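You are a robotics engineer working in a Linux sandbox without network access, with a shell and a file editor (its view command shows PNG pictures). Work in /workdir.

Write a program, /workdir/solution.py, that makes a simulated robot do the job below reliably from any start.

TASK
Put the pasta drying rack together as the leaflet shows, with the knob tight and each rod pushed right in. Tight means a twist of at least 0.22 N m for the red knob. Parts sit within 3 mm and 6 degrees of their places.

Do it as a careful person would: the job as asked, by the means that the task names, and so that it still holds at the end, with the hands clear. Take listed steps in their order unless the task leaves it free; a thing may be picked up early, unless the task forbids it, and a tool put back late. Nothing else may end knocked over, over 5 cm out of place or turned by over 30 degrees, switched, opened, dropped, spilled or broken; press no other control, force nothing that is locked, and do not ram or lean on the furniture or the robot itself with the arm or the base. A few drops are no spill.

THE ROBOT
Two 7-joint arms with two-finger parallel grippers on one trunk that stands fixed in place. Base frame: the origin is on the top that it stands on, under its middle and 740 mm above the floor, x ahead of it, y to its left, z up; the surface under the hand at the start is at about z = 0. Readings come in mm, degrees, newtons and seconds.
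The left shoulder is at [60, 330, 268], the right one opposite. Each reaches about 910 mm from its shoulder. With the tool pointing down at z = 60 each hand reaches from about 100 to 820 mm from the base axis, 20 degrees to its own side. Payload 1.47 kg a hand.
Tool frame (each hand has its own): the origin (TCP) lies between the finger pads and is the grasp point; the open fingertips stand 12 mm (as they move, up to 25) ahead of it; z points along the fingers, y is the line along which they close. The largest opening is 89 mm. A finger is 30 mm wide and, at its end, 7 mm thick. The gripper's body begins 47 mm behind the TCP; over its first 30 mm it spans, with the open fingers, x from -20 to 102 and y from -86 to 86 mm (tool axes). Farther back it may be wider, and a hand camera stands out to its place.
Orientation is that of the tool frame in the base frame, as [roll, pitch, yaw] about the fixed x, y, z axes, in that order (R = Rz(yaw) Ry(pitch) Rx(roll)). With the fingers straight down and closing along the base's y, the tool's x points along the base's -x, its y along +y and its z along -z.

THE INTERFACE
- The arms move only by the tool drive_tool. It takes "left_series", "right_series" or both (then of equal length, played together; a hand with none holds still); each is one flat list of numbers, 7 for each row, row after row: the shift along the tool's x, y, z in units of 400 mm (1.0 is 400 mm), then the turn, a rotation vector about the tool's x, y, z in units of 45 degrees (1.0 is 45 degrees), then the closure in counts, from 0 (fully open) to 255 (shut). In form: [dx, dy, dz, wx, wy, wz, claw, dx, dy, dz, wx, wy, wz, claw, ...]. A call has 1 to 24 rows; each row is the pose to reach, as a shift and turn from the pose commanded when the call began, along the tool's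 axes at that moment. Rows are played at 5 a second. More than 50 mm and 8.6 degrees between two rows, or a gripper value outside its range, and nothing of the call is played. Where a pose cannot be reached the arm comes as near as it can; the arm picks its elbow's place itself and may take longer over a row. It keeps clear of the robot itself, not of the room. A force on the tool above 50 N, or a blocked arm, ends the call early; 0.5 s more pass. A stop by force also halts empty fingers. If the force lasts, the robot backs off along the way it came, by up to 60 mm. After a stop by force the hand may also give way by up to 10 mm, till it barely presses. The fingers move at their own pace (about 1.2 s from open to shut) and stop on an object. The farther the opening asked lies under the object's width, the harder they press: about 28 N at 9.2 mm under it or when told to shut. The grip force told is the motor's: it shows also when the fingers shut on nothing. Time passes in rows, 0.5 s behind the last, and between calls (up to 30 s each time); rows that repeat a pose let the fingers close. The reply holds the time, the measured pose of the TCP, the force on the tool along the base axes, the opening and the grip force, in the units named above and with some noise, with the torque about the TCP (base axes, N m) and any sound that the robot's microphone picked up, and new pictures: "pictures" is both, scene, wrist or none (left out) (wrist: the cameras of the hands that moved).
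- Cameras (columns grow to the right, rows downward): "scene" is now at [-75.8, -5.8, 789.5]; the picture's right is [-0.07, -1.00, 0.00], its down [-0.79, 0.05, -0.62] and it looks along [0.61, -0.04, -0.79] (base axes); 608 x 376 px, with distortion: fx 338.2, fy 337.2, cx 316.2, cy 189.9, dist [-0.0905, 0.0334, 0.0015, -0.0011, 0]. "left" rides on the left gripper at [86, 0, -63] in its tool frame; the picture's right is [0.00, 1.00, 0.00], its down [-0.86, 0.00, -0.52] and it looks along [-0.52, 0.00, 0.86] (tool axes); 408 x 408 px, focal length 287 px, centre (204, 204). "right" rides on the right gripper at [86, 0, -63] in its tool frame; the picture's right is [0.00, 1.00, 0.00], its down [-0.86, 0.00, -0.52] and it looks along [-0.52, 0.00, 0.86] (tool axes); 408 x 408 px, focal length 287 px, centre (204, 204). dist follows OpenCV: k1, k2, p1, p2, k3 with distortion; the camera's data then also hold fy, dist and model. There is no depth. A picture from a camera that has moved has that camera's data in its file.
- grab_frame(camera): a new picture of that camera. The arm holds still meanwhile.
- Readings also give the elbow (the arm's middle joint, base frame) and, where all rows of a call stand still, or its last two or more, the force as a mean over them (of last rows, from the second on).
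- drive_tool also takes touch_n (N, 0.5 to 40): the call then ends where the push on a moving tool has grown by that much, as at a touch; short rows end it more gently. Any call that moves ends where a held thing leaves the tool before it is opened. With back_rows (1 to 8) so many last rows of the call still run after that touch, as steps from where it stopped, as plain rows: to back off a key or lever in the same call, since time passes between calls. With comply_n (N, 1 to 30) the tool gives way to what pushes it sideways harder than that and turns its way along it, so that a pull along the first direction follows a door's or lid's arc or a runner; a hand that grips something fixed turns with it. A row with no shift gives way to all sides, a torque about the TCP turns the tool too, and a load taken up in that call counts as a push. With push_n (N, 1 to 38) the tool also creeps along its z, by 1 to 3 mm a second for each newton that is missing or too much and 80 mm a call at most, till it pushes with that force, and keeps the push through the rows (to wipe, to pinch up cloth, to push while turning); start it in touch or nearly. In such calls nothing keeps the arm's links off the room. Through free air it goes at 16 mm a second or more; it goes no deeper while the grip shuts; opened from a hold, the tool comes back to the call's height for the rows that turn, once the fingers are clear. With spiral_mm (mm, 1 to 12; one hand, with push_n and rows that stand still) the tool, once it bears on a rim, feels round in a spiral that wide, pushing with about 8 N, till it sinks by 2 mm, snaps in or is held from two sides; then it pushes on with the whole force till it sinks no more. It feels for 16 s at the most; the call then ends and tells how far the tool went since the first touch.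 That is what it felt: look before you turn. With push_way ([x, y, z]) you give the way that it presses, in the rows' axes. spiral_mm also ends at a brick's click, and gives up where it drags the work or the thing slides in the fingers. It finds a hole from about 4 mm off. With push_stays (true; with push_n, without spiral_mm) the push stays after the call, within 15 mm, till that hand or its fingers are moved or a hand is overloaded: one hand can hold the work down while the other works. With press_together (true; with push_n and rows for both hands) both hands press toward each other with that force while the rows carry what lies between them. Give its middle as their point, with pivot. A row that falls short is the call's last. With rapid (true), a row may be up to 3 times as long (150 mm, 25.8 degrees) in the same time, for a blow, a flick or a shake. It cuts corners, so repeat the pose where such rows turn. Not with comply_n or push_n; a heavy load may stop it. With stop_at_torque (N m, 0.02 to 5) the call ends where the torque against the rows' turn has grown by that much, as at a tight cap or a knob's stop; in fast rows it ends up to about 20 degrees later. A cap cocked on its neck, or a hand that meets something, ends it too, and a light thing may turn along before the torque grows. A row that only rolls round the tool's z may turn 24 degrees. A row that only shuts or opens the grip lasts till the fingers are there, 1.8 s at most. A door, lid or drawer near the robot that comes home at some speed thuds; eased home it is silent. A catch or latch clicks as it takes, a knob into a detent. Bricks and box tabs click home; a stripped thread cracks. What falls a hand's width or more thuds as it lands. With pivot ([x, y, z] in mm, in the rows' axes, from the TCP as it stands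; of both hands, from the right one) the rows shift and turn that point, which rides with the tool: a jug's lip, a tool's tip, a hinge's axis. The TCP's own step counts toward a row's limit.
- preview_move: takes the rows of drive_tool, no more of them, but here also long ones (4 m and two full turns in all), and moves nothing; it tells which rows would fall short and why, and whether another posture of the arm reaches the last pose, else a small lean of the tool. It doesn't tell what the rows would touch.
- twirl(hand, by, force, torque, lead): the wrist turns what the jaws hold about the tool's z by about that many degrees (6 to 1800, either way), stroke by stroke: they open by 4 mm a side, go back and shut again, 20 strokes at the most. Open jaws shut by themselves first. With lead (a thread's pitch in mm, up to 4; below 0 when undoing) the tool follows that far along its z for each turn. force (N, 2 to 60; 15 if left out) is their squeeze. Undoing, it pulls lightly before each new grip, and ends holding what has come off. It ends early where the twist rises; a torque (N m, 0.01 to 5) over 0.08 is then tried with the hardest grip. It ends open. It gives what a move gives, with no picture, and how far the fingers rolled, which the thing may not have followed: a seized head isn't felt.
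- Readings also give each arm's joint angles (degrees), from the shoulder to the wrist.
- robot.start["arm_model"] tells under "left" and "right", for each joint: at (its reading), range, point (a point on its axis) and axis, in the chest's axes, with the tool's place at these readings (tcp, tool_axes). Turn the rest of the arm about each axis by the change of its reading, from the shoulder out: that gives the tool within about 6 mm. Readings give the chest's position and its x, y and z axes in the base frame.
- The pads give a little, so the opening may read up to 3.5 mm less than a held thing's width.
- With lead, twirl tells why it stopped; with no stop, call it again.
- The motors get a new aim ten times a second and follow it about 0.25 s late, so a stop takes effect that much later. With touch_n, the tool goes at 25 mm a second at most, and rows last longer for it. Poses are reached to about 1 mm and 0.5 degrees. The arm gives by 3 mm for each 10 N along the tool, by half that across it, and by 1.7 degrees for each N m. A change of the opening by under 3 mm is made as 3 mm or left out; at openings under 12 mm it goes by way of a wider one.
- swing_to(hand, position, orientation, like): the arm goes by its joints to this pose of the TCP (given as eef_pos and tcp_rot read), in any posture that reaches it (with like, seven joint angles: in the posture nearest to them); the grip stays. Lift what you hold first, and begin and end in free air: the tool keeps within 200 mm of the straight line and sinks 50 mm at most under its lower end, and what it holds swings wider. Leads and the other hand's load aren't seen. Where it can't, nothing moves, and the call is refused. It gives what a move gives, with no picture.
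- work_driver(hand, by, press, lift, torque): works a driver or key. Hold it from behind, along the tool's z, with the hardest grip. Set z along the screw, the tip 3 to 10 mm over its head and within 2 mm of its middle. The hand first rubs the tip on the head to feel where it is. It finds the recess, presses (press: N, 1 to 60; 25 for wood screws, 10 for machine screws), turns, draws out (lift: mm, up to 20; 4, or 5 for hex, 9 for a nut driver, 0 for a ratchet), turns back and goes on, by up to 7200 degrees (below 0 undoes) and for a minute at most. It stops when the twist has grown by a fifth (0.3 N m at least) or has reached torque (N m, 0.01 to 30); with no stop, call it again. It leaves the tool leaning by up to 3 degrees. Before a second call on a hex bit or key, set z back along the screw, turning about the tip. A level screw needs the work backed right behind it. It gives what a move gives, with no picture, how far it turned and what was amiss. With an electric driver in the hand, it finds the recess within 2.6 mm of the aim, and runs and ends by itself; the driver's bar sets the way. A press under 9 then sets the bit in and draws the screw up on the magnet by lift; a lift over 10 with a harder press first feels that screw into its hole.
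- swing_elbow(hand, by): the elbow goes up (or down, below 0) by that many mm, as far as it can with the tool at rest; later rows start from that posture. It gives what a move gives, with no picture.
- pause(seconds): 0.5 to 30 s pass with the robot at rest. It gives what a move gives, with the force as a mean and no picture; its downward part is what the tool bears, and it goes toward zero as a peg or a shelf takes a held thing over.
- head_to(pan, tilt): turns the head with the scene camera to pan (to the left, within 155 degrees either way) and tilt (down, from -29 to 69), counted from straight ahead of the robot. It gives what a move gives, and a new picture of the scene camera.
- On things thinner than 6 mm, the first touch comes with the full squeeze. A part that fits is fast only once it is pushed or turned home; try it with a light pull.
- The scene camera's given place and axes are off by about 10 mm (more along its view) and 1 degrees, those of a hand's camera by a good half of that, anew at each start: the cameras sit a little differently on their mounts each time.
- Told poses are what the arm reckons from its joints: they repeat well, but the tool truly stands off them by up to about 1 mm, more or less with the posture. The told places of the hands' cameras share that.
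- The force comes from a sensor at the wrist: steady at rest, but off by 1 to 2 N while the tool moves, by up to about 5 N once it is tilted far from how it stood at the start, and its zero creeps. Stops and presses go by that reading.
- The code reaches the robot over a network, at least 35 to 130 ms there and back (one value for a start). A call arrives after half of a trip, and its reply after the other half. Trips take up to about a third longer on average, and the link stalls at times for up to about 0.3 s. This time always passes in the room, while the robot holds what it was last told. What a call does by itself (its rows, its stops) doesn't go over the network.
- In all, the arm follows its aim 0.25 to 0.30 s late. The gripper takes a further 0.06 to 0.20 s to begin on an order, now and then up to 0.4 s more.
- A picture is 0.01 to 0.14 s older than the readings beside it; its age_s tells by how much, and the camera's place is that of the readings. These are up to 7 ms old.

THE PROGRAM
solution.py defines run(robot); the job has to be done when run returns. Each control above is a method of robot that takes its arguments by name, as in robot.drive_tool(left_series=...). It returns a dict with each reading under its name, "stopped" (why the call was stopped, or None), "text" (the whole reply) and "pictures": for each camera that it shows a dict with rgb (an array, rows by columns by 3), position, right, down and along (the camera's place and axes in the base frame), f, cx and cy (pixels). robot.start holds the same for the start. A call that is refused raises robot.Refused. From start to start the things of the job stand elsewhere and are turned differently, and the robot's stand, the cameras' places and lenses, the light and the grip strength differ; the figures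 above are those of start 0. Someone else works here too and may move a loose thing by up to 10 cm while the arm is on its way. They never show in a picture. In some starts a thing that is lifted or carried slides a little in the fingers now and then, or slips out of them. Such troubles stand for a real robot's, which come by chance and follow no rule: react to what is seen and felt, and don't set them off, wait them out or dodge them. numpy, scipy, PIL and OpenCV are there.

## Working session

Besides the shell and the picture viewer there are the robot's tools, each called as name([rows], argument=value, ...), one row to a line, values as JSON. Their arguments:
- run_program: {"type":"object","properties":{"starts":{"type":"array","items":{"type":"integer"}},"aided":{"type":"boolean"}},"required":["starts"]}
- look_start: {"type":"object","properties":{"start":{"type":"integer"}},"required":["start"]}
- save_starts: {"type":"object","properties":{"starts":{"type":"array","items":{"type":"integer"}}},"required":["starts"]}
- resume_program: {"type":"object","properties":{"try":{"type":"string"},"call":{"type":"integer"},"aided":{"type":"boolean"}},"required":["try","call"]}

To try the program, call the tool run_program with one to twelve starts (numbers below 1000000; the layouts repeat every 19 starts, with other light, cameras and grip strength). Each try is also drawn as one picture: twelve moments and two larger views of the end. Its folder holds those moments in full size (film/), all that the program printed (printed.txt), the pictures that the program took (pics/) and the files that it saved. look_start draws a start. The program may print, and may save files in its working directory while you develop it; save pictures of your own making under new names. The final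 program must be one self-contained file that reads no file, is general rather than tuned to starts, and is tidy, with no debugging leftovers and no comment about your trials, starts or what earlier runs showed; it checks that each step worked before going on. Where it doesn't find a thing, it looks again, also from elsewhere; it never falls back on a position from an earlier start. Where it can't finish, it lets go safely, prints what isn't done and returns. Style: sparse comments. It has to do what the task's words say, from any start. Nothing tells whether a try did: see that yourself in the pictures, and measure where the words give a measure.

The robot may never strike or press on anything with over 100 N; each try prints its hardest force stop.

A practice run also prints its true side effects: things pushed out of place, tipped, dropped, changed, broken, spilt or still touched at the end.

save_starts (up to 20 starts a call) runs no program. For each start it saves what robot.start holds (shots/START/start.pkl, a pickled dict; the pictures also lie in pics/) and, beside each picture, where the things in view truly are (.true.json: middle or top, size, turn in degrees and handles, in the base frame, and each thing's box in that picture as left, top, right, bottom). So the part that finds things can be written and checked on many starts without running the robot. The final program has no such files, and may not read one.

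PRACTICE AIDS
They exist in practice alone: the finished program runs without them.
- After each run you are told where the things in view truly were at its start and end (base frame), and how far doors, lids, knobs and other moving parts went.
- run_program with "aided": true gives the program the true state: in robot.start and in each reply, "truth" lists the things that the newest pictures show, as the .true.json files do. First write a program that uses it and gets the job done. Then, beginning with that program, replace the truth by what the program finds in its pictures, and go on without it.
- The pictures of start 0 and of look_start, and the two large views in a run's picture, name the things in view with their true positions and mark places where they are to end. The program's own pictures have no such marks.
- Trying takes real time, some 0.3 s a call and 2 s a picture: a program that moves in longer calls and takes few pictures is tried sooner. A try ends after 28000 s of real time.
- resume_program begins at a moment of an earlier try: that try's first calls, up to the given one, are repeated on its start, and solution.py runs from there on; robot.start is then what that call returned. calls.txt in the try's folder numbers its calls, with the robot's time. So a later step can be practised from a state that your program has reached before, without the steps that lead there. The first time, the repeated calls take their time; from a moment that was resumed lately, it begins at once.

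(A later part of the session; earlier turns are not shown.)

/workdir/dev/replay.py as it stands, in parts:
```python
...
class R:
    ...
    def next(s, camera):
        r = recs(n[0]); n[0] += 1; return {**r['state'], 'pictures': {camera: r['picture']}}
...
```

run_program(starts=[184,133,134,135,136,137,138,139,140,141,142,143])

```text
start 184: the program ran to its end; ended at 1651 s after 757 calls; force stops 0; side effects: none; picture: runs/064_start184/film.png
truly, at the start (base frame, mm): notched foot middle [465.0, -29.0, 12.0], turned -112.0 degrees; arched foot middle [614.0, -348.0, 22.0], turned 135.0 degrees; rack post middle [654.0, -281.0, 35.0], turned -135.0 degrees; pale hub middle [875.0, -304.0, 29.0], turned 1.0 degrees; drying rod middle [381.0, 229.0, 27.0], turned 45.0 degrees; drying rod middle [354.0, 202.0, 27.0], turned 45.0 degrees; drying rod middle [327.0, 175.0, 27.0], turned 45.0 degrees; drying rod middle [300.0, 148.0, 27.0], turned 45.0 degrees; red collar middle [686.0, -3.0, 14.0], turned -87.0 degrees; dark hub middle [727.0, -228.0, 29.0], turned 135.0 degrees; drying rod middle [273.0, 122.0, 27.0], turned 45.0 degrees; drying rod middle [246.0, 95.0, 27.0], turned 45.0 degrees; drying rod middle [219.0, 68.0, 27.0], turned 45.0 degrees; drying rod middle [192.0, 41.0, 27.0], turned 45.0 degrees; brass washer middle [819.0, -199.0, 19.0], turned 135.0 degrees; red knob middle [755.0, -136.0, 26.0], turned 135.0 degrees
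truly, at the end (base frame, mm): notched foot middle [505.0, -3.0, 12.0], turned -92.0 degrees; arched foot middle [505.0, -3.0, 12.0], turned 179.0 degrees; rack post middle [505.0, -3.0, 135.0], turned 87.0 degrees; pale hub middle [505.0, -3.0, 180.0], turned -1.0 degrees; drying rod middle [595.0, -6.0, 172.0], turned -100.0 degrees; drying rod middle [415.0, -1.0, 172.0], turned -89.0 degrees; drying rod middle [508.0, 87.0, 172.0], turned 180.0 degrees; drying rod middle [444.0, 63.0, 225.0], turned -135.0 degrees; dark hub middle [505.0, -3.0, 234.0], turned 178.0 degrees; drying rod middle [439.0, -63.0, 225.0], turned -46.0 degrees; drying rod middle [571.0, 58.0, 226.0], turned 141.0 degrees; drying rod middle [566.0, -68.0, 225.0], turned 45.0 degrees; drying rod middle [503.0, -92.0, 172.0], turned 1.0 degrees; brass washer middle [505.0, -3.0, 254.0], turned -83.0 degrees; red knob middle [505.0, -3.0, 271.0], turned 136.0 degrees; pasta rack leaflet middle [229.0, -244.0, 133.0], turned 129.0 degrees
The rack is together, with the knob tight and all eight rods pushed in.

start 133: the program ran to its end; ended at 1762 s after 818 calls; force stops 0; side effects: none; picture: runs/064_start133/film.png
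truly, at the start (base frame, mm): notched foot middle [548.0, 57.0, 12.0], turned -29.0 degrees; arched foot middle [388.0, -280.0, 22.0], turned 90.0 degrees; rack post middle [464.0, -261.0, 35.0], turned -180.0 degrees; pale hub middle [553.0, -450.0, 26.0], turned -148.0 degrees; drying rod middle [648.0, 327.0, 27.0], turned -3.0 degrees; drying rod middle [611.0, 329.0, 27.0], turned -3.0 degrees; drying rod middle [573.0, 331.0, 27.0], turned -3.0 degrees; drying rod middle [535.0, 332.0, 27.0], turned -3.0 degrees; red collar middle [639.0, -407.0, 18.0], turned -35.0 degrees; dark hub middle [553.0, -275.0, 29.0], turned 90.0 degrees; drying rod middle [497.0, 334.0, 27.0], turned -3.0 degrees; drying rod middle [459.0, 336.0, 27.0], turned -3.0 degrees; drying rod middle [421.0, 337.0, 27.0], turned -3.0 degrees; drying rod middle [383.0, 339.0, 27.0], turned -3.0 degrees; brass washer middle [638.0, -320.0, 19.0], turned 90.0 degrees; red knob middle [644.0, -267.0, 26.0], turned 100.0 degrees
truly, at the end (base frame, mm): notched foot middle [483.0, 35.0, 12.0], turned -47.0 degrees; arched foot middle [483.0, 35.0, 12.0], turned -137.0 degrees; rack post middle [483.0, 35.0, 135.0], turned 133.0 degrees; pale hub middle [483.0, 35.0, 180.0], turned -138.0 degrees; drying rod middle [550.0, 94.0, 172.0], turned -51.0 degrees; drying rod middle [416.0, -24.0, 172.0], turned -46.0 degrees; drying rod middle [424.0, 102.0, 172.0], turned -136.0 degrees; drying rod middle [543.0, -32.0, 172.0], turned -138.0 degrees; dark hub middle [483.0, 35.0, 234.0], turned 132.0 degrees; drying rod middle [487.0, 125.0, 226.0], turned -176.0 degrees; drying rod middle [479.0, -54.0, 226.0], turned -3.0 degrees; drying rod middle [394.0, 39.0, 225.0], turned -91.0 degrees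; drying rod middle [573.0, 30.0, 226.0], turned -101.0 degrees; brass washer middle [483.0, 35.0, 254.0], turned 99.0 degrees; red knob middle [483.0, 35.0, 271.0], turned 41.0 degrees; rod board middle [517.0, 373.0, 14.0], turned 87.0 degrees
The rack is together, with the knob tight and all eight rods pushed in.

start 134: the program ran to its end; ended at 1565 s after 724 calls; force stops 0; side effects: none; picture: runs/064_start134/film.png
truly, at the start (base frame, mm): notched foot middle [556.0, 123.0, 12.0], turned 179.0 degrees; arched foot middle [388.0, -280.0, 22.0], turned 90.0 degrees; rack post middle [464.0, -261.0, 35.0], turned -180.0 degrees; pale hub middle [539.0, -394.0, 29.0], turned -5.0 degrees; drying rod middle [660.0, 313.0, 27.0], turned 2.0 degrees; drying rod middle [622.0, 312.0, 27.0], turned 2.0 degrees; drying rod middle [584.0, 310.0, 27.0], turned 2.0 degrees; drying rod middle [546.0, 309.0, 27.0], turned 2.0 degrees; red collar middle [490.0, -86.0, 18.0], turned -114.0 degrees; dark hub middle [553.0, -275.0, 29.0], turned 90.0 degrees; drying rod middle [508.0, 307.0, 27.0], turned 2.0 degrees; drying rod middle [470.0, 306.0, 27.0], turned 2.0 degrees; drying rod middle [432.0, 305.0, 27.0], turned 2.0 degrees; drying rod middle [394.0, 303.0, 27.0], turned 2.0 degrees; brass washer middle [638.0, -320.0, 19.0], turned 90.0 degrees; red knob middle [659.0, -193.0, 26.0], turned 0.0 degrees
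truly, at the end (base frame, mm): notched foot middle [477.0, 37.0, 12.0], turned -133.0 degrees; arched foot middle [477.0, 37.0, 12.0], turned -43.0 degrees; rack post middle [477.0, 37.0, 135.0], turned 136.0 degrees; pale hub middle [477.0, 37.0, 180.0], turned -42.0 degrees; drying rod middle [543.0, -24.0, 172.0], turned -141.0 degrees; drying rod middle [411.0, 98.0, 172.0], turned -131.0 degrees; drying rod middle [537.0, 104.0, 172.0], turned -50.0 degrees; drying rod middle [416.0, -29.0, 172.0], turned -40.0 degrees; red collar middle [476.0, 37.0, 207.0], turned -133.0 degrees; dark hub middle [477.0, 37.0, 234.0], turned 137.0 degrees; drying rod middle [474.0, 127.0, 225.0], turned -170.0 degrees; drying rod middle [479.0, -52.0, 225.0], turned 2.0 degrees; drying rod middle [387.0, 35.0, 226.0], turned -86.0 degrees; drying rod middle [566.0, 40.0, 226.0], turned -96.0 degrees; brass washer middle [477.0, 37.0, 254.0], turned 48.0 degrees; red knob middle [477.0, 37.0, 271.0], turned -59.0 degrees
The rack is together, with the knob tight and all eight rods pushed in.

start 135: the program ran to its end; ended at 1640 s after 774 calls; force stops 0; side effects: none; picture: runs/064_start135/film.png
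truly, at the start (base frame, mm): notched foot middle [548.0, 68.0, 12.0], turned -8.0 degrees; arched foot middle [388.0, -280.0, 22.0], turned 90.0 degrees; rack post middle [464.0, -261.0, 35.0], turned -180.0 degrees; pale hub middle [553.0, -385.0, 29.0], turned 90.0 degrees; drying rod middle [654.0, 342.0, 27.0], turned 7.0 degrees; drying rod middle [616.0, 338.0, 27.0], turned 7.0 degrees; drying rod middle [578.0, 333.0, 27.0], turned 7.0 degrees; drying rod middle [541.0, 329.0, 27.0], turned 7.0 degrees; red collar middle [656.0, -388.0, 18.0], turned 136.0 degrees; dark hub middle [553.0, -275.0, 29.0], turned 90.0 degrees; drying rod middle [503.0, 324.0, 27.0], turned 7.0 degrees; drying rod middle [465.0, 320.0, 27.0], turned 7.0 degrees; drying rod middle [427.0, 315.0, 27.0], turned 7.0 degrees; drying rod middle [390.0, 311.0, 27.0], turned 7.0 degrees; brass washer middle [638.0, -320.0, 19.0], turned 90.0 degrees; red knob middle [663.0, -199.0, 26.0], turned -129.0 degrees
truly, at the end (base frame, mm): notched foot middle [474.0, 34.0, 12.0], turned -47.0 degrees; arched foot middle [474.0, 34.0, 12.0], turned -136.0 degrees; rack post middle [474.0, 33.0, 135.0], turned 133.0 degrees; pale hub middle [474.0, 33.0, 180.0], turned -135.0 degrees; drying rod middle [411.0, 97.0, 172.0], turned -134.0 degrees; drying rod middle [537.0, -30.0, 172.0], turned -137.0 degrees; drying rod middle [410.0, -29.0, 172.0], turned -43.0 degrees; drying rod middle [538.0, 96.0, 171.0], turned -55.0 degrees; dark hub middle [474.0, 33.0, 234.0], turned 135.0 degrees; drying rod middle [476.0, 123.0, 225.0], turned -173.0 degrees; drying rod middle [473.0, -56.0, 225.0], turned 0.0 degrees; drying rod middle [384.0, 35.0, 225.0], turned -89.0 degrees; drying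 rod middle [564.0, 32.0, 225.0], turned -100.0 degrees; brass washer middle [474.0, 33.0, 254.0], turned 103.0 degrees; red knob middle [474.0, 33.0, 271.0], turned -169.0 degrees; rod board middle [516.0, 366.0, 14.0], turned 97.0 degrees
The rack is together, with the knob tight and all eight rods pushed in.

start 136: the program ran to its end; ended at 1570 s after 745 calls; force stops 0; side effects: none; picture: runs/064_start136/film.png
truly, at the start (base frame, mm): notched foot middle [485.0, 21.0, 12.0], turned 163.0 degrees; arched foot middle [388.0, -280.0, 22.0], turned 90.0 degrees; rack post middle [464.0, -261.0, 35.0], turned -180.0 degrees; pale hub middle [570.0, -401.0, 29.0], turned 85.0 degrees; drying rod middle [645.0, 297.0, 27.0], turned 2.0 degrees; drying rod middle [607.0, 296.0, 27.0], turned 2.0 degrees; drying rod middle [569.0, 295.0, 27.0], turned 2.0 degrees; drying rod middle [531.0, 293.0, 27.0], turned 2.0 degrees; red collar middle [390.0, -102.0, 18.0], turned -63.0 degrees; dark hub middle [553.0, -275.0, 29.0], turned 90.0 degrees; drying rod middle [493.0, 292.0, 27.0], turned 2.0 degrees; drying rod middle [455.0, 291.0, 27.0], turned 2.0 degrees; drying rod middle [417.0, 290.0, 27.0], turned 2.0 degrees; drying rod middle [379.0, 288.0, 27.0], turned 2.0 degrees; brass washer middle [638.0, -320.0, 19.0], turned 90.0 degrees; red knob middle [660.0, -198.0, 26.0], turned -36.0 degrees
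truly, at the end (base frame, mm): notched foot middle [485.0, 38.0, 12.0], turned 137.0 degrees; arched foot middle [485.0, 38.0, 12.0], turned -133.0 degrees; rack post middle [485.0, 38.0, 135.0], turned 137.0 degrees; pale hub middle [485.0, 38.0, 180.0], turned 49.0 degrees; drying rod middle [553.0, -20.0, 172.0], turned -131.0 degrees; drying rod middle [417.0, 97.0, 172.0], turned -122.0 degrees; drying rod middle [544.0, 106.0, 172.0], turned -43.0 degrees; drying rod middle [427.0, -30.0, 172.0], turned -32.0 degrees; dark hub middle [485.0, 38.0, 234.0], turned 138.0 degrees; drying rod middle [482.0, 128.0, 225.0], turned -170.0 degrees; drying rod middle [491.0, -51.0, 226.0], turned 5.0 degrees; drying rod middle [396.0, 35.0, 225.0], turned -86.0 degrees; drying rod middle [575.0, 42.0, 225.0], turned -96.0 degrees; brass washer middle [486.0, 38.0, 254.0], turned 58.0 degrees; red knob middle [485.0, 38.0, 271.0], turned -101.0 degrees; rod board middle [511.0, 333.0, 14.0], turned 92.0 degrees
The rack is together, with the knob tight and all eight rods pushed in.

start 137: the program ran to its end; ended at 1621 s after 738 calls; force stops 0; side effects: none; picture: runs/064_start137/film.png
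truly, at the start (base frame, mm): notched foot middle [518.0, -67.0, 12.0], turned 143.0 degrees; arched foot middle [388.0, -380.0, 22.0], turned 90.0 degrees; rack post middle [464.0, -361.0, 35.0], turned -180.0 degrees; pale hub middle [583.0, -546.0, 27.0], turned 100.0 degrees; drying rod middle [632.0, 209.0, 27.0], turned -2.0 degrees; drying rod middle [594.0, 211.0, 27.0], turned -2.0 degrees; drying rod middle [556.0, 212.0, 27.0], turned -2.0 degrees; drying rod middle [518.0, 213.0, 27.0], turned -2.0 degrees; red collar middle [524.0, -188.0, 18.0], turned 87.0 degrees; dark hub middle [553.0, -375.0, 29.0], turned 90.0 degrees; drying rod middle [480.0, 214.0, 27.0], turned -2.0 degrees; drying rod middle [442.0, 216.0, 27.0], turned -2.0 degrees; drying rod middle [404.0, 217.0, 27.0], turned -2.0 degrees; drying rod middle [366.0, 218.0, 27.0], turned -2.0 degrees; brass washer middle [638.0, -420.0, 19.0], turned 90.0 degrees; red knob middle [633.0, -295.0, 26.0], turned -48.0 degrees
truly, at the end (base frame, mm): notched foot middle [480.0, -39.0, 12.0], turned 133.0 degrees; arched foot middle [480.0, -39.0, 12.0], turned 44.0 degrees; rack post middle [480.0, -39.0, 135.0], turned 134.0 degrees; pale hub middle [480.0, -39.0, 180.0], turned 135.0 degrees; drying rod middle [543.0, 26.0, 171.0], turned -46.0 degrees; drying rod middle [418.0, -103.0, 172.0], turned -36.0 degrees; drying rod middle [417.0, 25.0, 172.0], turned -133.0 degrees; drying rod middle [545.0, -101.0, 172.0], turned -134.0 degrees; dark hub middle [480.0, -39.0, 234.0], turned 134.0 degrees; drying rod middle [481.0, 51.0, 225.0], turned -9.0 degrees; drying rod middle [479.0, -128.0, 225.0], turned 1.0 degrees; drying rod middle [390.0, -37.0, 225.0], turned -83.0 degrees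; drying rod middle [570.0, -41.0, 226.0], turned -94.0 degrees; brass washer middle [480.0, -39.0, 254.0], turned 134.0 degrees; red knob middle [480.0, -39.0, 271.0], turned -89.0 degrees; rod board middle [499.0, 254.0, 14.0], turned 88.0 degrees
The rack is together, with the knob tight and all eight rods pushed in.

start 138: the program ran to its end; ended at 1757 s after 802 calls; force stops 0; side effects: none; picture: runs/064_start138/film.png
truly, at the start (base frame, mm): notched foot middle [562.0, 13.0, 12.0], turned -14.0 degrees; arched foot middle [388.0, -280.0, 22.0], turned 90.0 degrees; rack post middle [464.0, -261.0, 35.0], turned -180.0 degrees; pale hub middle [580.0, -431.0, 29.0], turned 29.0 degrees; drying rod middle [645.0, 265.0, 27.0], turned 4.0 degrees; drying rod middle [607.0, 262.0, 27.0], turned 4.0 degrees; drying rod middle [569.0, 259.0, 27.0], turned 4.0 degrees; drying rod middle [532.0, 256.0, 27.0], turned 4.0 degrees; red collar middle [537.0, -130.0, 18.0], turned 155.0 degrees; dark hub middle [553.0, -275.0, 29.0], turned 90.0 degrees; drying rod middle [494.0, 253.0, 27.0], turned 4.0 degrees; drying rod middle [456.0, 251.0, 27.0], turned 4.0 degrees; drying rod middle [418.0, 248.0, 27.0], turned 4.0 degrees; drying rod middle [380.0, 245.0, 27.0], turned 4.0 degrees; brass washer middle [638.0, -320.0, 19.0], turned 90.0 degrees; red knob middle [651.0, -240.0, 26.0], turned -31.0 degrees
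truly, at the end (base frame, mm): notched foot middle [502.0, 14.0, 12.0], turned -47.0 degrees; arched foot middle [502.0, 14.0, 12.0], turned -136.0 degrees; rack post middle [502.0, 14.0, 135.0], turned 132.0 degrees; pale hub middle [502.0, 14.0, 180.0], turned 44.0 degrees; drying rod middle [566.0, 77.0, 171.0], turned -48.0 degrees; drying rod middle [436.0, -48.0, 172.0], turned -45.0 degrees; drying rod middle [440.0, 79.0, 172.0], turned -135.0 degrees; drying rod middle [564.0, -50.0, 172.0], turned 47.0 degrees; red collar middle [502.0, 14.0, 207.0], turned 134.0 degrees; dark hub middle [501.0, 14.0, 234.0], turned 43.0 degrees; drying rod middle [591.0, 10.0, 225.0], turned -101.0 degrees; drying rod middle [412.0, 18.0, 225.0], turned -90.0 degrees; drying rod middle [505.0, 104.0, 225.0], turned -174.0 degrees; drying rod middle [499.0, -75.0, 226.0], turned 0.0 degrees; brass washer middle [502.0, 14.0, 254.0], turned 110.0 degrees; red knob middle [502.0, 14.0, 271.0], turned -43.0 degrees
The rack is together, with the knob tight and all eight rods pushed in.

start 139: the program ran to its end; ended at 1637 s after 773 calls; force stops 0; side effects: none; picture: runs/064_start139/film.png
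truly, at the start (base frame, mm): notched foot middle [481.0, 16.0, 12.0], turned 34.0 degrees; arched foot middle [388.0, -280.0, 22.0], turned 90.0 degrees; rack post middle [464.0, -261.0, 35.0], turned -180.0 degrees; pale hub middle [553.0, -385.0, 29.0], turned 90.0 degrees; drying rod middle [632.0, 329.0, 27.0], turned 1.0 degrees; drying rod middle [594.0, 328.0, 27.0], turned 1.0 degrees; drying rod middle [556.0, 327.0, 27.0], turned 1.0 degrees; drying rod middle [518.0, 326.0, 27.0], turned 1.0 degrees; red collar middle [633.0, -90.0, 18.0], turned -114.0 degrees; dark hub middle [553.0, -275.0, 29.0], turned 90.0 degrees; drying rod middle [480.0, 326.0, 27.0], turned 1.0 degrees; drying rod middle [442.0, 325.0, 27.0], turned 1.0 degrees; drying rod middle [404.0, 324.0, 27.0], turned 1.0 degrees; drying rod middle [366.0, 323.0, 27.0], turned 1.0 degrees; brass washer middle [638.0, -320.0, 19.0], turned 90.0 degrees; red knob middle [667.0, -259.0, 26.0], turned -95.0 degrees
truly, at the end (base frame, mm): notched foot middle [476.0, 33.0, 12.0], turned 42.0 degrees; arched foot middle [476.0, 33.0, 12.0], turned -48.0 degrees; rack post middle [476.0, 33.0, 135.0], turned 131.0 degrees; pale hub middle [476.0, 33.0, 180.0], turned 132.0 degrees; drying rod middle [542.0, 94.0, 172.0], turned -49.0 degrees; drying rod middle [410.0, -27.0, 172.0], turned -46.0 degrees; drying rod middle [416.0, 99.0, 172.0], turned -135.0 degrees; drying rod middle [537.0, -33.0, 172.0], turned -140.0 degrees; red collar middle [476.0, 33.0, 207.0], turned -138.0 degrees; dark hub middle [476.0, 33.0, 234.0], turned 132.0 degrees; drying rod middle [481.0, 123.0, 225.0], turned -175.0 degrees; drying rod middle [472.0, -56.0, 226.0], turned -1.0 degrees; drying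 rod middle [387.0, 38.0, 225.0], turned -91.0 degrees; drying rod middle [566.0, 28.0, 225.0], turned -102.0 degrees; brass washer middle [476.0, 33.0, 254.0], turned 72.0 degrees; red knob middle [476.0, 33.0, 271.0], turned -136.0 degrees
The rack is together, with the knob tight and all eight rods pushed in.

start 140: the program ran to its end; ended at 1752 s after 807 calls; force stops 0; side effects: none; picture: runs/064_start140/film.png
truly, at the start (base frame, mm): notched foot middle [449.0, 36.0, 12.0], turned 137.0 degrees; arched foot middle [389.0, -284.0, 22.0], turned 91.0 degrees; rack post middle [464.0, -265.0, 35.0], turned -179.0 degrees; pale hub middle [555.0, -387.0, 29.0], turned 91.0 degrees; drying rod middle [642.0, 316.0, 27.0], turned 0.0 degrees; drying rod middle [604.0, 316.0, 27.0], turned 0.0 degrees; drying rod middle [566.0, 316.0, 27.0], turned 0.0 degrees; drying rod middle [528.0, 316.0, 27.0], turned 0.0 degrees; red collar middle [669.0, -420.0, 18.0], turned 137.0 degrees; dark hub middle [554.0, -277.0, 29.0], turned 91.0 degrees; drying rod middle [490.0, 316.0, 27.0], turned 0.0 degrees; drying rod middle [452.0, 316.0, 27.0], turned 0.0 degrees; drying rod middle [414.0, 316.0, 27.0], turned 0.0 degrees; drying rod middle [376.0, 316.0, 27.0], turned 0.0 degrees; brass washer middle [639.0, -322.0, 19.0], turned 91.0 degrees; red knob middle [638.0, -232.0, 26.0], turned 91.0 degrees
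truly, at the end (base frame, mm): notched foot middle [480.0, 36.0, 12.0], turned 132.0 degrees; arched foot middle [480.0, 36.0, 12.0], turned -137.0 degrees; rack post middle [480.0, 36.0, 135.0], turned 132.0 degrees; pale hub middle [480.0, 36.0, 180.0], turned 43.0 degrees; drying rod middle [542.0, -29.0, 172.0], turned -137.0 degrees; drying rod middle [420.0, 102.0, 172.0], turned -135.0 degrees; drying rod middle [545.0, 98.0, 172.0], turned -49.0 degrees; drying rod middle [414.0, -24.0, 172.0], turned -45.0 degrees; red collar middle [480.0, 36.0, 207.0], turned 133.0 degrees; dark hub middle [480.0, 36.0, 234.0], turned 43.0 degrees; drying rod middle [570.0, 32.0, 225.0], turned -101.0 degrees; drying rod middle [391.0, 40.0, 225.0], turned -91.0 degrees; drying rod middle [484.0, 126.0, 226.0], turned -174.0 degrees; drying rod middle [476.0, -53.0, 226.0], turned -2.0 degrees; brass washer middle [480.0, 36.0, 254.0], turned 103.0 degrees; red knob middle [480.0, 36.0, 271.0], turned 40.0 degrees
The rack is together, with the knob tight and all eight rods pushed in.

start 141: the program ran to its end; ended at 1603 s after 733 calls; force stops 0; side effects: none; picture: runs/064_start141/film.png
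truly, at the start (base frame, mm): notched foot middle [574.0, -59.0, 12.0], turned -7.0 degrees; arched foot middle [388.0, -380.0, 22.0], turned 90.0 degrees; rack post middle [464.0, -361.0, 35.0], turned -180.0 degrees; pale hub middle [556.0, -544.0, 27.0], turned 138.0 degrees; drying rod middle [642.0, 168.0, 27.0], turned 2.0 degrees; drying rod middle [604.0, 167.0, 27.0], turned 2.0 degrees; drying rod middle [566.0, 165.0, 27.0], turned 2.0 degrees; drying rod middle [528.0, 164.0, 27.0], turned 2.0 degrees; red collar middle [557.0, -210.0, 18.0], turned -154.0 degrees; dark hub middle [553.0, -375.0, 29.0], turned 90.0 degrees; drying rod middle [490.0, 163.0, 27.0], turned 2.0 degrees; drying rod middle [453.0, 161.0, 27.0], turned 2.0 degrees; drying rod middle [415.0, 160.0, 27.0], turned 2.0 degrees; drying rod middle [377.0, 159.0, 27.0], turned 2.0 degrees; brass washer middle [638.0, -420.0, 19.0], turned 90.0 degrees; red knob middle [667.0, -360.0, 26.0], turned 147.0 degrees
truly, at the end (base frame, mm): notched foot middle [536.0, -81.0, 12.0], turned -136.0 degrees; arched foot middle [536.0, -81.0, 12.0], turned 134.0 degrees; rack post middle [536.0, -81.0, 135.0], turned 133.0 degrees; pale hub middle [536.0, -81.0, 180.0], turned -136.0 degrees; drying rod middle [475.0, -15.0, 172.0], turned -135.0 degrees; drying rod middle [470.0, -141.0, 172.0], turned -46.0 degrees; drying rod middle [602.0, -20.0, 172.0], turned -56.0 degrees; drying rod middle [540.0, 9.0, 225.0], turned -174.0 degrees; dark hub middle [536.0, -81.0, 234.0], turned 133.0 degrees; drying rod middle [533.0, -170.0, 225.0], turned -1.0 degrees; drying rod middle [446.0, -77.0, 225.0], turned -90.0 degrees; drying rod middle [626.0, -84.0, 226.0], turned -93.0 degrees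; drying rod middle [598.0, -146.0, 172.0], turned 46.0 degrees; brass washer middle [536.0, -80.0, 254.0], turned 42.0 degrees; red knob middle [536.0, -81.0, 271.0], turned 109.0 degrees
The rack is together, with the knob tight and all eight rods pushed in.

start 142: the program ran to its end; ended at 1590 s after 747 calls; force stops 0; side effects: none; picture: runs/064_start142/film.png
truly, at the start (base frame, mm): notched foot middle [538.0, 7.0, 12.0], turned 152.0 degrees; arched foot middle [388.0, -280.0, 22.0], turned 90.0 degrees; rack post middle [464.0, -261.0, 35.0], turned -180.0 degrees; pale hub middle [558.0, -402.0, 29.0], turned -99.0 degrees; drying rod middle [643.0, 295.0, 27.0], turned -3.0 degrees; drying rod middle [605.0, 296.0, 27.0], turned -3.0 degrees; drying rod middle [567.0, 298.0, 27.0], turned -3.0 degrees; drying rod middle [529.0, 300.0, 27.0], turned -3.0 degrees; red collar middle [683.0, -125.0, 16.0], turned -99.0 degrees; dark hub middle [553.0, -275.0, 29.0], turned 90.0 degrees; drying rod middle [491.0, 302.0, 27.0], turned -3.0 degrees; drying rod middle [453.0, 303.0, 27.0], turned -3.0 degrees; drying rod middle [415.0, 305.0, 27.0], turned -3.0 degrees; drying rod middle [377.0, 307.0, 27.0], turned -3.0 degrees; brass washer middle [638.0, -320.0, 19.0], turned 90.0 degrees; red knob middle [642.0, -259.0, 26.0], turned 39.0 degrees
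truly, at the end (base frame, mm): notched foot middle [480.0, 38.0, 12.0], turned 134.0 degrees; arched foot middle [480.0, 38.0, 12.0], turned -136.0 degrees; rack post middle [480.0, 38.0, 135.0], turned 133.0 degrees; pale hub middle [480.0, 38.0, 180.0], turned -136.0 degrees; drying rod middle [543.0, 102.0, 172.0], turned -46.0 degrees; drying rod middle [417.0, -25.0, 172.0], turned -37.0 degrees; drying rod middle [417.0, 101.0, 172.0], turned -127.0 degrees; drying rod middle [544.0, -25.0, 172.0], turned -135.0 degrees; dark hub middle [480.0, 38.0, 234.0], turned 134.0 degrees; drying rod middle [481.0, 128.0, 225.0], turned -9.0 degrees; drying rod middle [479.0, -51.0, 225.0], turned 1.0 degrees; drying rod middle [391.0, 40.0, 225.0], turned -83.0 degrees; drying rod middle [570.0, 36.0, 225.0], turned -99.0 degrees; brass washer middle [480.0, 38.0, 254.0], turned 76.0 degrees; red knob middle [480.0, 38.0, 271.0], turned 0.0 degrees; rod board middle [512.0, 341.0, 14.0], turned 87.0 degrees
The rack is together, with the knob tight and all eight rods pushed in.

start 143: the program ran to its end; ended at 1591 s after 733 calls; force stops 0; side effects: none; picture: runs/064_start143/film.png
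truly, at the start (base frame, mm): notched foot middle [483.0, 89.0, 12.0], turned -170.0 degrees; arched foot middle [388.0, -280.0, 22.0], turned 90.0 degrees; rack post middle [464.0, -261.0, 35.0], turned -180.0 degrees; pale hub middle [539.0, -422.0, 29.0], turned 75.0 degrees; drying rod middle [643.0, 337.0, 27.0], turned 1.0 degrees; drying rod middle [605.0, 336.0, 27.0], turned 1.0 degrees; drying rod middle [567.0, 336.0, 27.0], turned 1.0 degrees; drying rod middle [529.0, 335.0, 27.0], turned 1.0 degrees; red collar middle [557.0, -93.0, 18.0], turned -153.0 degrees; dark hub middle [553.0, -275.0, 29.0], turned 90.0 degrees; drying rod middle [491.0, 334.0, 27.0], turned 1.0 degrees; drying rod middle [453.0, 334.0, 27.0], turned 1.0 degrees; drying rod middle [415.0, 333.0, 27.0], turned 1.0 degrees; drying rod middle [377.0, 332.0, 27.0], turned 1.0 degrees; brass washer middle [638.0, -320.0, 19.0], turned 90.0 degrees; red knob middle [638.0, -230.0, 26.0], turned 90.0 degrees
truly, at the end (base frame, mm): notched foot middle [474.0, 46.0, 12.0], turned 145.0 degrees; arched foot middle [474.0, 46.0, 12.0], turned -125.0 degrees; rack post middle [474.0, 46.0, 135.0], turned 145.0 degrees; pale hub middle [474.0, 46.0, 180.0], turned 146.0 degrees; drying rod middle [400.0, 97.0, 172.0], turned -123.0 degrees; drying rod middle [549.0, -4.0, 171.0], turned -133.0 degrees; drying rod middle [423.0, -28.0, 172.0], turned -33.0 degrees; drying rod middle [524.0, 121.0, 172.0], turned -42.0 degrees; red collar middle [474.0, 46.0, 207.0], turned -123.0 degrees; dark hub middle [474.0, 46.0, 234.0], turned 145.0 degrees; drying rod middle [460.0, 135.0, 225.0], turned -163.0 degrees; drying rod middle [489.0, -42.0, 226.0], turned 10.0 degrees; drying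 rod middle [386.0, 32.0, 225.0], turned -79.0 degrees; drying rod middle [563.0, 61.0, 225.0], turned -89.0 degrees; brass washer middle [475.0, 46.0, 254.0], turned 145.0 degrees; red knob middle [474.0, 46.0, 271.0], turned -29.0 degrees
The rack is together, with the knob tight and all eight rods pushed in.
```

```bash
cd /workdir; cmp solution.py bak/final_ctx17a.py && echo same; ls runs/064_start184; ls runs/064_start184/film | head -20; sed -n 1,6p runs/064_start184/calls.txt | cut -c1-260; grep -n "twirl" -A3 runs/064_start184/calls.txt | cut -c1-300 | head -12; cat dev/slips.py | head -30
```

```text
same
calls.txt
film
film.png
pics
printed.txt
solution.py
00_0s.png
01_30s.png
02_99s.png
03_153s.png
04_241s.png
05_341s.png
06_538s.png
07_791s.png
08_987s.png
09_1155s.png
10_1430s.png
11_1651s.png
1 1.4 s head_to
2 4.3 s swing_to
3 4.4 s grab_frame
4 6.9 s drive_tool
5 12.8 s swing_to
6 12.9 s grab_frame
337:337 726.6 s twirl
338:338 790.8 s twirl
339:339 837.9 s twirl
340-340 839.5 s drive_tool
341-341 843.7 s drive_tool
342-342 845.1 s drive_tool
"""where and how parts slipped out"""
import re, glob, sys, numpy as np
np.set_printoptions(precision=0, suppress=True)
for d in sorted(sum((glob.glob(f'/workdir/runs/{p}') for p in sys.argv[1:]), [])):
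    try: t = open(d + '/log.txt').read(); notes = open(d + '/notes.txt').read()
    except OSError: continue
    if 'DROPPING' in notes: continue
    blocks = re.split(r'\n(?=\d+ [a-z_]+ \{)', t)
    for i, b in enumerate(blocks):
        m = re.search(r'\((left|right) hand\): the held thing left', b)
        if not m: continue
        h = m.group(1); n = int(b.split()[0])
        def pos(b):
            m = re.search(h + r'_eef_pos: (\[.*\])', b); return np.array(eval(m.group(1))) if m else None
        prev = [x for x in blocks[:i] if pos(x) is not None]
        what = re.search(rf'\[{n} v\d+\] MISHAP Failed\(.the (.*?) is not', notes); what = what.group(1) if what else '?'
        f = [l for l in notes[notes.find(f'[{n} v'):].split('\n') if f'find {what} at' in l][:9]; f = next((l for l in f if not l.endswith(' 0.00')), None)
        goal = re.search(r"'position': (\[.*?\])", b)
        print(d[-11:], n, f'{what:12}', b.split()[1][:5], 'from', pos(prev[-1]), 'at', pos(b), 'goal', np.array(eval(goal.group(1))) if goal else '', 'found', re.search(r'\d\.\d\d (\[.*?\])', f[f.index('] ', 20):]).group(1) if f else None)
```

View /workdir/runs/064_start184/film.png

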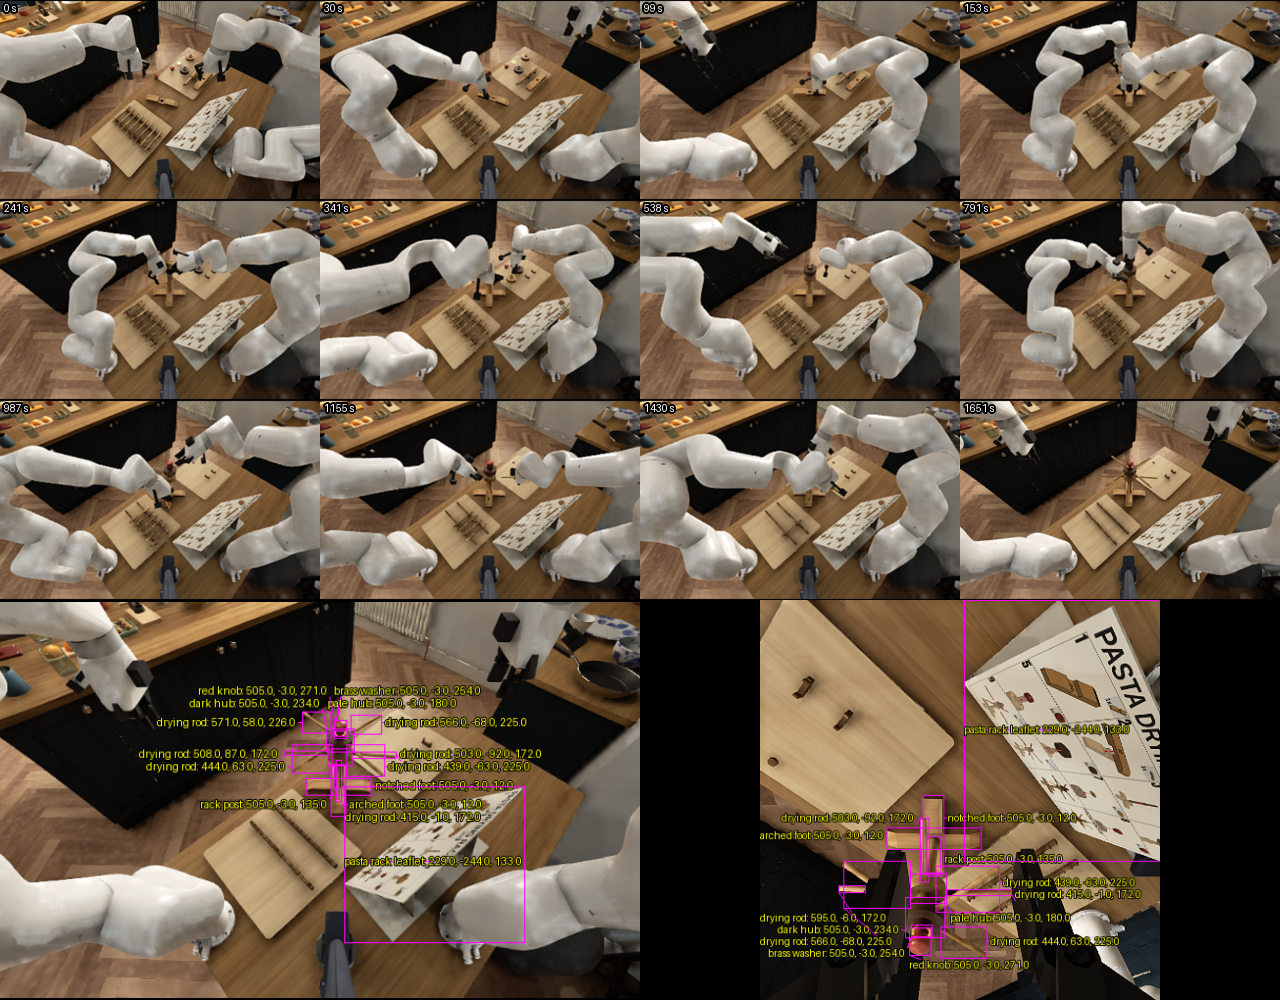

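```bash
cd /workdir; python3 - <<'E'
import numpy as np
D={184:((505,-3),-1,178,[(595,-6,172),(415,-1,172),(508,87,172),(444,63,225),(439,-63,225),(571,58,226),(566,-68,225),(503,-92,172)]),
133:((483,35),-138,132,[(550,94,172),(416,-24,172),(424,102,172),(543,-32,172),(487,125,226),(479,-54,226),(394,39,225),(573,30,226)]),
134:((477,37),-42,137,[(543,-24,172),(411,98,172),(537,104,172),(416,-29,172),(474,127,225),(479,-52,225),(387,35,226),(566,40,226)]),
135:((474,33),-135,135,[(411,97,172),(537,-30,172),(410,-29,172),(538,96,171),(476,123,225),(473,-56,225),(384,35,225),(564,32,225)]),
136:((485,38),49,138,[(553,-20,172),(417,97,172),(544,106,172),(427,-30,172),(482,128,225),(491,-51,226),(396,35,225),(575,42,225)]),
137:((480,-39),135,134,[(543,26,171),(418,-103,172),(417,25,172),(545,-101,172),(481,51,225),(479,-128,225),(390,-37,225),(570,-41,226)]),
138:((502,14),44,43,[(566,77,171),(436,-48,172),(440,79,172),(564,-50,172),(591,10,225),(412,18,225),(505,104,225),(499,-75,226)]),
139:((476,33),132,132,[(542,94,172),(410,-27,172),(416,99,172),(537,-33,172),(481,123,225),(472,-56,226),(387,38,225),(566,28,225)]),
140:((480,36),43,43,[(542,-29,172),(420,102,172),(545,98,172),(414,-24,172),(570,32,225),(391,40,225),(484,126,226),(476,-53,226)]),
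141:((536,-81),-136,133,[(475,-15,172),(470,-141,172),(602,-20,172),(540,9,225),(533,-170,225),(446,-77,225),(626,-84,226),(598,-146,172)]),
142:((480,38),-136,134,[(543,102,172),(417,-25,172),(417,101,172),(544,-25,172),(481,128,225),(479,-51,225),(391,40,225),(570,36,225)]),
143:((474,46),146,145,[(400,97,172),(549,-4,171),(423,-28,172),(524,121,172),(460,135,225),(489,-42,226),(386,32,225),(563,61,225)])}
for k,(c,a,b,R) in D.items():
    R=np.array(R,float); d=R[:,:2]-c; r=np.hypot(*d.T); az=np.degrees(np.arctan2(d[:,1],d[:,0]))
    off=(az-np.where(R[:,2]<200,a,b+45)+45)%90-45
    print(k,'radius %.1f..%.1f'%(r.min(),r.max()),'off bore %.1f deg'%abs(off).max(),'lower/upper',(R[:,2]<200).sum(),(R[:,2]>200).sum())
E
for d in runs/064_start*; do cmp -s $d/solution.py solution.py || echo differs $d; echo "$d twirls $(grep -c twirl $d/calls.txt) head_to $(grep -c head_to $d/calls.txt) at $(grep head_to $d/calls.txt | cut -d' ' -f1 | tr '\n' ' ')"; done; cat runs/064_start*/calls.txt | cut -d' ' -f4- | sort | uniq -c | sort -rn | head; grep -n "head_to" solution.py; ls runs/064_start133/pics | wc -l
```

```text
184 radius 89.0..90.0 off bore 0.9 deg lower/upper 4 4
133 radius 89.1..90.1 off bore 0.6 deg lower/upper 4 4
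134 radius 89.0..90.0 off bore 0.7 deg lower/upper 4 4
135 radius 89.0..90.0 off bore 1.3 deg lower/upper 4 4
136 radius 89.1..90.1 off bore 1.1 deg lower/upper 4 4
137 radius 89.0..90.5 off bore 1.4 deg lower/upper 4 4
138 radius 89.1..90.6 off bore 0.8 deg lower/upper 4 4
139 radius 89.1..90.1 off bore 0.7 deg lower/upper 4 4
140 radius 89.1..90.1 off bore 0.7 deg lower/upper 4 4
141 radius 89.1..90.1 off bore 1.7 deg lower/upper 4 4
142 radius 89.0..90.0 off bore 1.5 deg lower/upper 4 4
143 radius 89.1..90.3 off bore 1.1 deg lower/upper 4 4
runs/064_start133 twirls 3 head_to 1 at 1 
runs/064_start134 twirls 3 head_to 1 at 1 
runs/064_start135 twirls 3 head_to 1 at 1 
runs/064_start136 twirls 3 head_to 1 at 1 
runs/064_start137 twirls 3 head_to 1 at 1 
runs/064_start138 twirls 3 head_to 1 at 1 
runs/064_start139 twirls 3 head_to 1 at 1 
runs/064_start140 twirls 3 head_to 1 at 1 
runs/064_start141 twirls 3 head_to 1 at 1 
runs/064_start142 twirls 3 head_to 1 at 1 
runs/064_start143 twirls 3 head_to 1 at 1 
runs/064_start184 twirls 3 head_to 1 at 1 
   4466 drive_tool
   2728 grab_frame
   1907 swing_to
     36 twirl
     12 head_to
1512:            view = self.view(self.call('head_to', pan=pan, tilt=tilt)['pictures']['scene'])
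496
```

```bash
cd /workdir; sed -n '/def find_again/,/^    def [a-z_]*(self.*):$/p' solution.py | head -50; grep -n "#" solution.py | grep -iv "\-\-\-\-" | cut -c1-170; python3 -m py_compile solution.py && echo compiles
```

```text
    def find_again(self, part):
        """Looks for a part round its last known place, then all over the table."""
        spots = [] if part.T is None else [apply(part.T, part.shape.middle) * [1, 1, 0]]
        spots += [apply(self.leaflet.T, (x, y, 0)) for x in (310, 110) for y in (-150, 150, -420, 420)]
        loose, views = [body for body in self.bodies if body.seat is None], []
        for spot in spots:
            arm = self.eye_for(spot)
            outward = heading(spot - arm.chain.shoulder)
            views += self.look_at(arm, spot, 330, around(outward), (20, 35, 50))
            views += self.look_at(arm, spot, 330, around(outward + 180), (15, 0, -15, -30))
            for tray in self.trays:
                share, visible = support(views[-2:], tray, self.bodies)
                if share < 0.25 and visible > 80:
                    self.follow_tray(tray)
            score = search(part, views, Ground(views, [spot - 260, spot + 260], 2, loose, self.trays), self.bodies, self.casts)
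            if score and self.look_closely(part, views):
                return self.add(part)
        raise Failed(f'the {part.name} was not found')


# ---------------------------------------------------------------- taking and placing

HOVER = 65.0
IN_HAND, SLID, SWUNG = (1.5, 0.5, 1.5, 1.0, 2.5, 1.5), (5, 0.7, 5, 1.5, 9, 2), (10, 1, 10, 2.5, 10, 2.5)
RACK_DOUBT = (2.5, 2.5, 0.8, 0.3, 0.3, 2)
Way = namedtuple('Way', 'cost grasp track lying')


def trust_first(views):
    """Slacks that let the other views stand off the first, since each arm is a little off its told pose."""
    return [(0.25, 0.08)] + [(1.0, 0.15)] * (len(views) - 1)


class Handler(Survey):
    """Takes parts, carries them and feels them into their places."""

    def either_arm(self, part):
469:        # Edge direction as a doubled angle; the length nears 1 on any clear edge.
602:            # Each edge as a whole may seem shifted by a fraction of a pixel.
759:# The right arm's links with all joints at zero, from the shoulder; the left arm mirrors them.
1177:# In plan: the head's mast, and a fence before the wall and the sideboard at the table's right end.
1366:# A part's grasps come in kinds, by opening and width; later kinds serve where the earlier ones don't.
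1447:# The other hand's holds on the rack, in the post's frame: on the pale hub's rim, or over knob, washer and boss.
1452:# Round the outer end of a rod in its bore.
2023:# Heights over the seat: where the part is clear of the rack, where its hole or tenon engages, where it is let go
2024:# and up to where it counts as on. The play is how far it may sit off its seat.
2035:# Where the rods belong, opposite ones in turn.
2038:# A rod has play in its bore: it droops, and may stand askew or proud.
2043:# The knob is spun down till it takes the first twist; a last turn goes on to the second, or till the fingers slip.
compilesgrep: warning: stray \ before -
grep: warning: stray \ before -
grep: warning: stray \ before -
```

```bash
cd /workdir; python3 - <<'E'
import glob,re
for d in sorted(glob.glob('runs/064_start*')):
    L=[l.split() for l in open(d+'/calls.txt') if l.strip()]
    s=''.join({'drive_tool':'d','grab_frame':'g','swing_to':'s','twirl':'t','head_to':'h'}[l[3]] for l in L)
    # runs of looks with an arm move before each and hardly any tool moves: surveys and searches
    out=[(m.start()+1,m.group().count('g'),L[m.start()][1]) for m in re.finditer(r'(?:s+gd?){4,}',s)]
    print(d[9:],len(s),'first twirl',s.index('t')+1,out)
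E
ls runs/064_start133/pics | sed -n '1,6p;$p'
```

```text
start133 818 first twirl 299 [(2, 14, '4.9'), (43, 5, '99.6'), (452, 7, '1004.5'), (689, 4, '1468.7'), (711, 4, '1521.5'), (733, 5, '1580.7'), (807, 4, '1733.2')]
start134 724 first twirl 307 [(2, 14, '4.2'), (41, 5, '100.5'), (674, 5, '1452.1'), (714, 4, '1536.5')]
start135 774 first twirl 362 [(2, 14, '4.9'), (126, 7, '268.2'), (716, 5, '1499.2'), (745, 4, '1562.0'), (765, 4, '1615.4')]
start136 745 first twirl 290 [(2, 14, '4.9'), (656, 4, '1375.4'), (677, 5, '1428.7'), (736, 4, '1546.6')]
start137 738 first twirl 300 [(2, 14, '4.1'), (667, 5, '1467.2'), (729, 4, '1594.6')]
start138 802 first twirl 368 [(2, 14, '4.7'), (61, 7, '133.5'), (270, 7, '535.2'), (306, 6, '628.4'), (732, 5, '1601.3'), (793, 4, '1728.8')]
start139 772 first twirl 297 [(2, 14, '4.5'), (448, 7, '987.6'), (676, 4, '1407.9'), (699, 4, '1466.0'), (721, 5, '1524.4')]
start140 807 first twirl 329 [(2, 14, '4.6'), (189, 7, '381.8'), (208, 7, '424.7'), (694, 4, '1503.3'), (716, 5, '1562.0'), (797, 4, '1721.6')]
start141 733 first twirl 309 [(2, 14, '4.0'), (44, 5, '102.3'), (668, 5, '1457.7'), (723, 4, '1572.9')]
start142 747 first twirl 292 [(2, 14, '4.3'), (667, 5, '1419.0'), (717, 5, '1520.6'), (738, 4, '1564.3')]
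start143 733 first twirl 293 [(2, 14, '4.9'), (670, 5, '1460.0'), (723, 4, '1563.8')]
start184 756 first twirl 337 [(2, 14, '4.3'), (134, 7, '298.2'), (720, 5, '1550.2'), (746, 4, '1618.9')]
000_left.json
000_left.png
000_right.json
000_right.png
000_scene.json
000_scene.png
874_right.png
```

```bash
cd /workdir; python3 - <<'E'
import glob,cv2,numpy as np
ev=[(133,452),(135,126),(138,61),(138,270),(138,306),(139,448),(140,189),(140,208),(184,134),(133,43),(134,41),(141,44)]
rows=[]
for st,n in ev:
    d=f'runs/064_start{st}'
    L=[l.split() for l in open(d+'/calls.txt') if l.strip()]
    g=[i+1 for i,l in enumerate(L) if l[3] in('grab_frame','head_to')]
    P=sorted(p for p in glob.glob(d+'/pics/*.png') if '/000_' not in p)
    k=next(i for i,c in enumerate(g) if c>=n)
    print(st,n,len(g),len(P),''.join(l[3][0] for l in L[n-9:n-1]))
    ims=[]
    for j in (k-2,k-1,k,k+2,k+3,k+4,k+6):
        im=cv2.resize(cv2.imread(P[j]),(270,270),interpolation=cv2.INTER_AREA)
        cv2.putText(im,f'{st} c{g[j]}',(4,16),0,.55,(0,255,255),2); ims.append(im)
    rows.append(np.hstack(ims))
for i in range(3): cv2.imwrite(f'/tmp/ev{i}.png',np.vstack(rows[4*i:4*i+4]))
E
```

```text
133 452 245 245 dgddgddd
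135 126 231 231 ddssgddd
138 61 244 244 dgddgddd
138 270 244 244 dgddgddd
138 306 244 244 ddddsgsd
139 448 232 232 gddgdddd
140 189 238 238 gddgdddd
140 208 238 238 gdsgddgd
184 134 224 224 ddgdssdd
133 43 245 245 gddgdddd
134 41 222 222 gddgdddd
141 44 223 223 dgddgsdd
```

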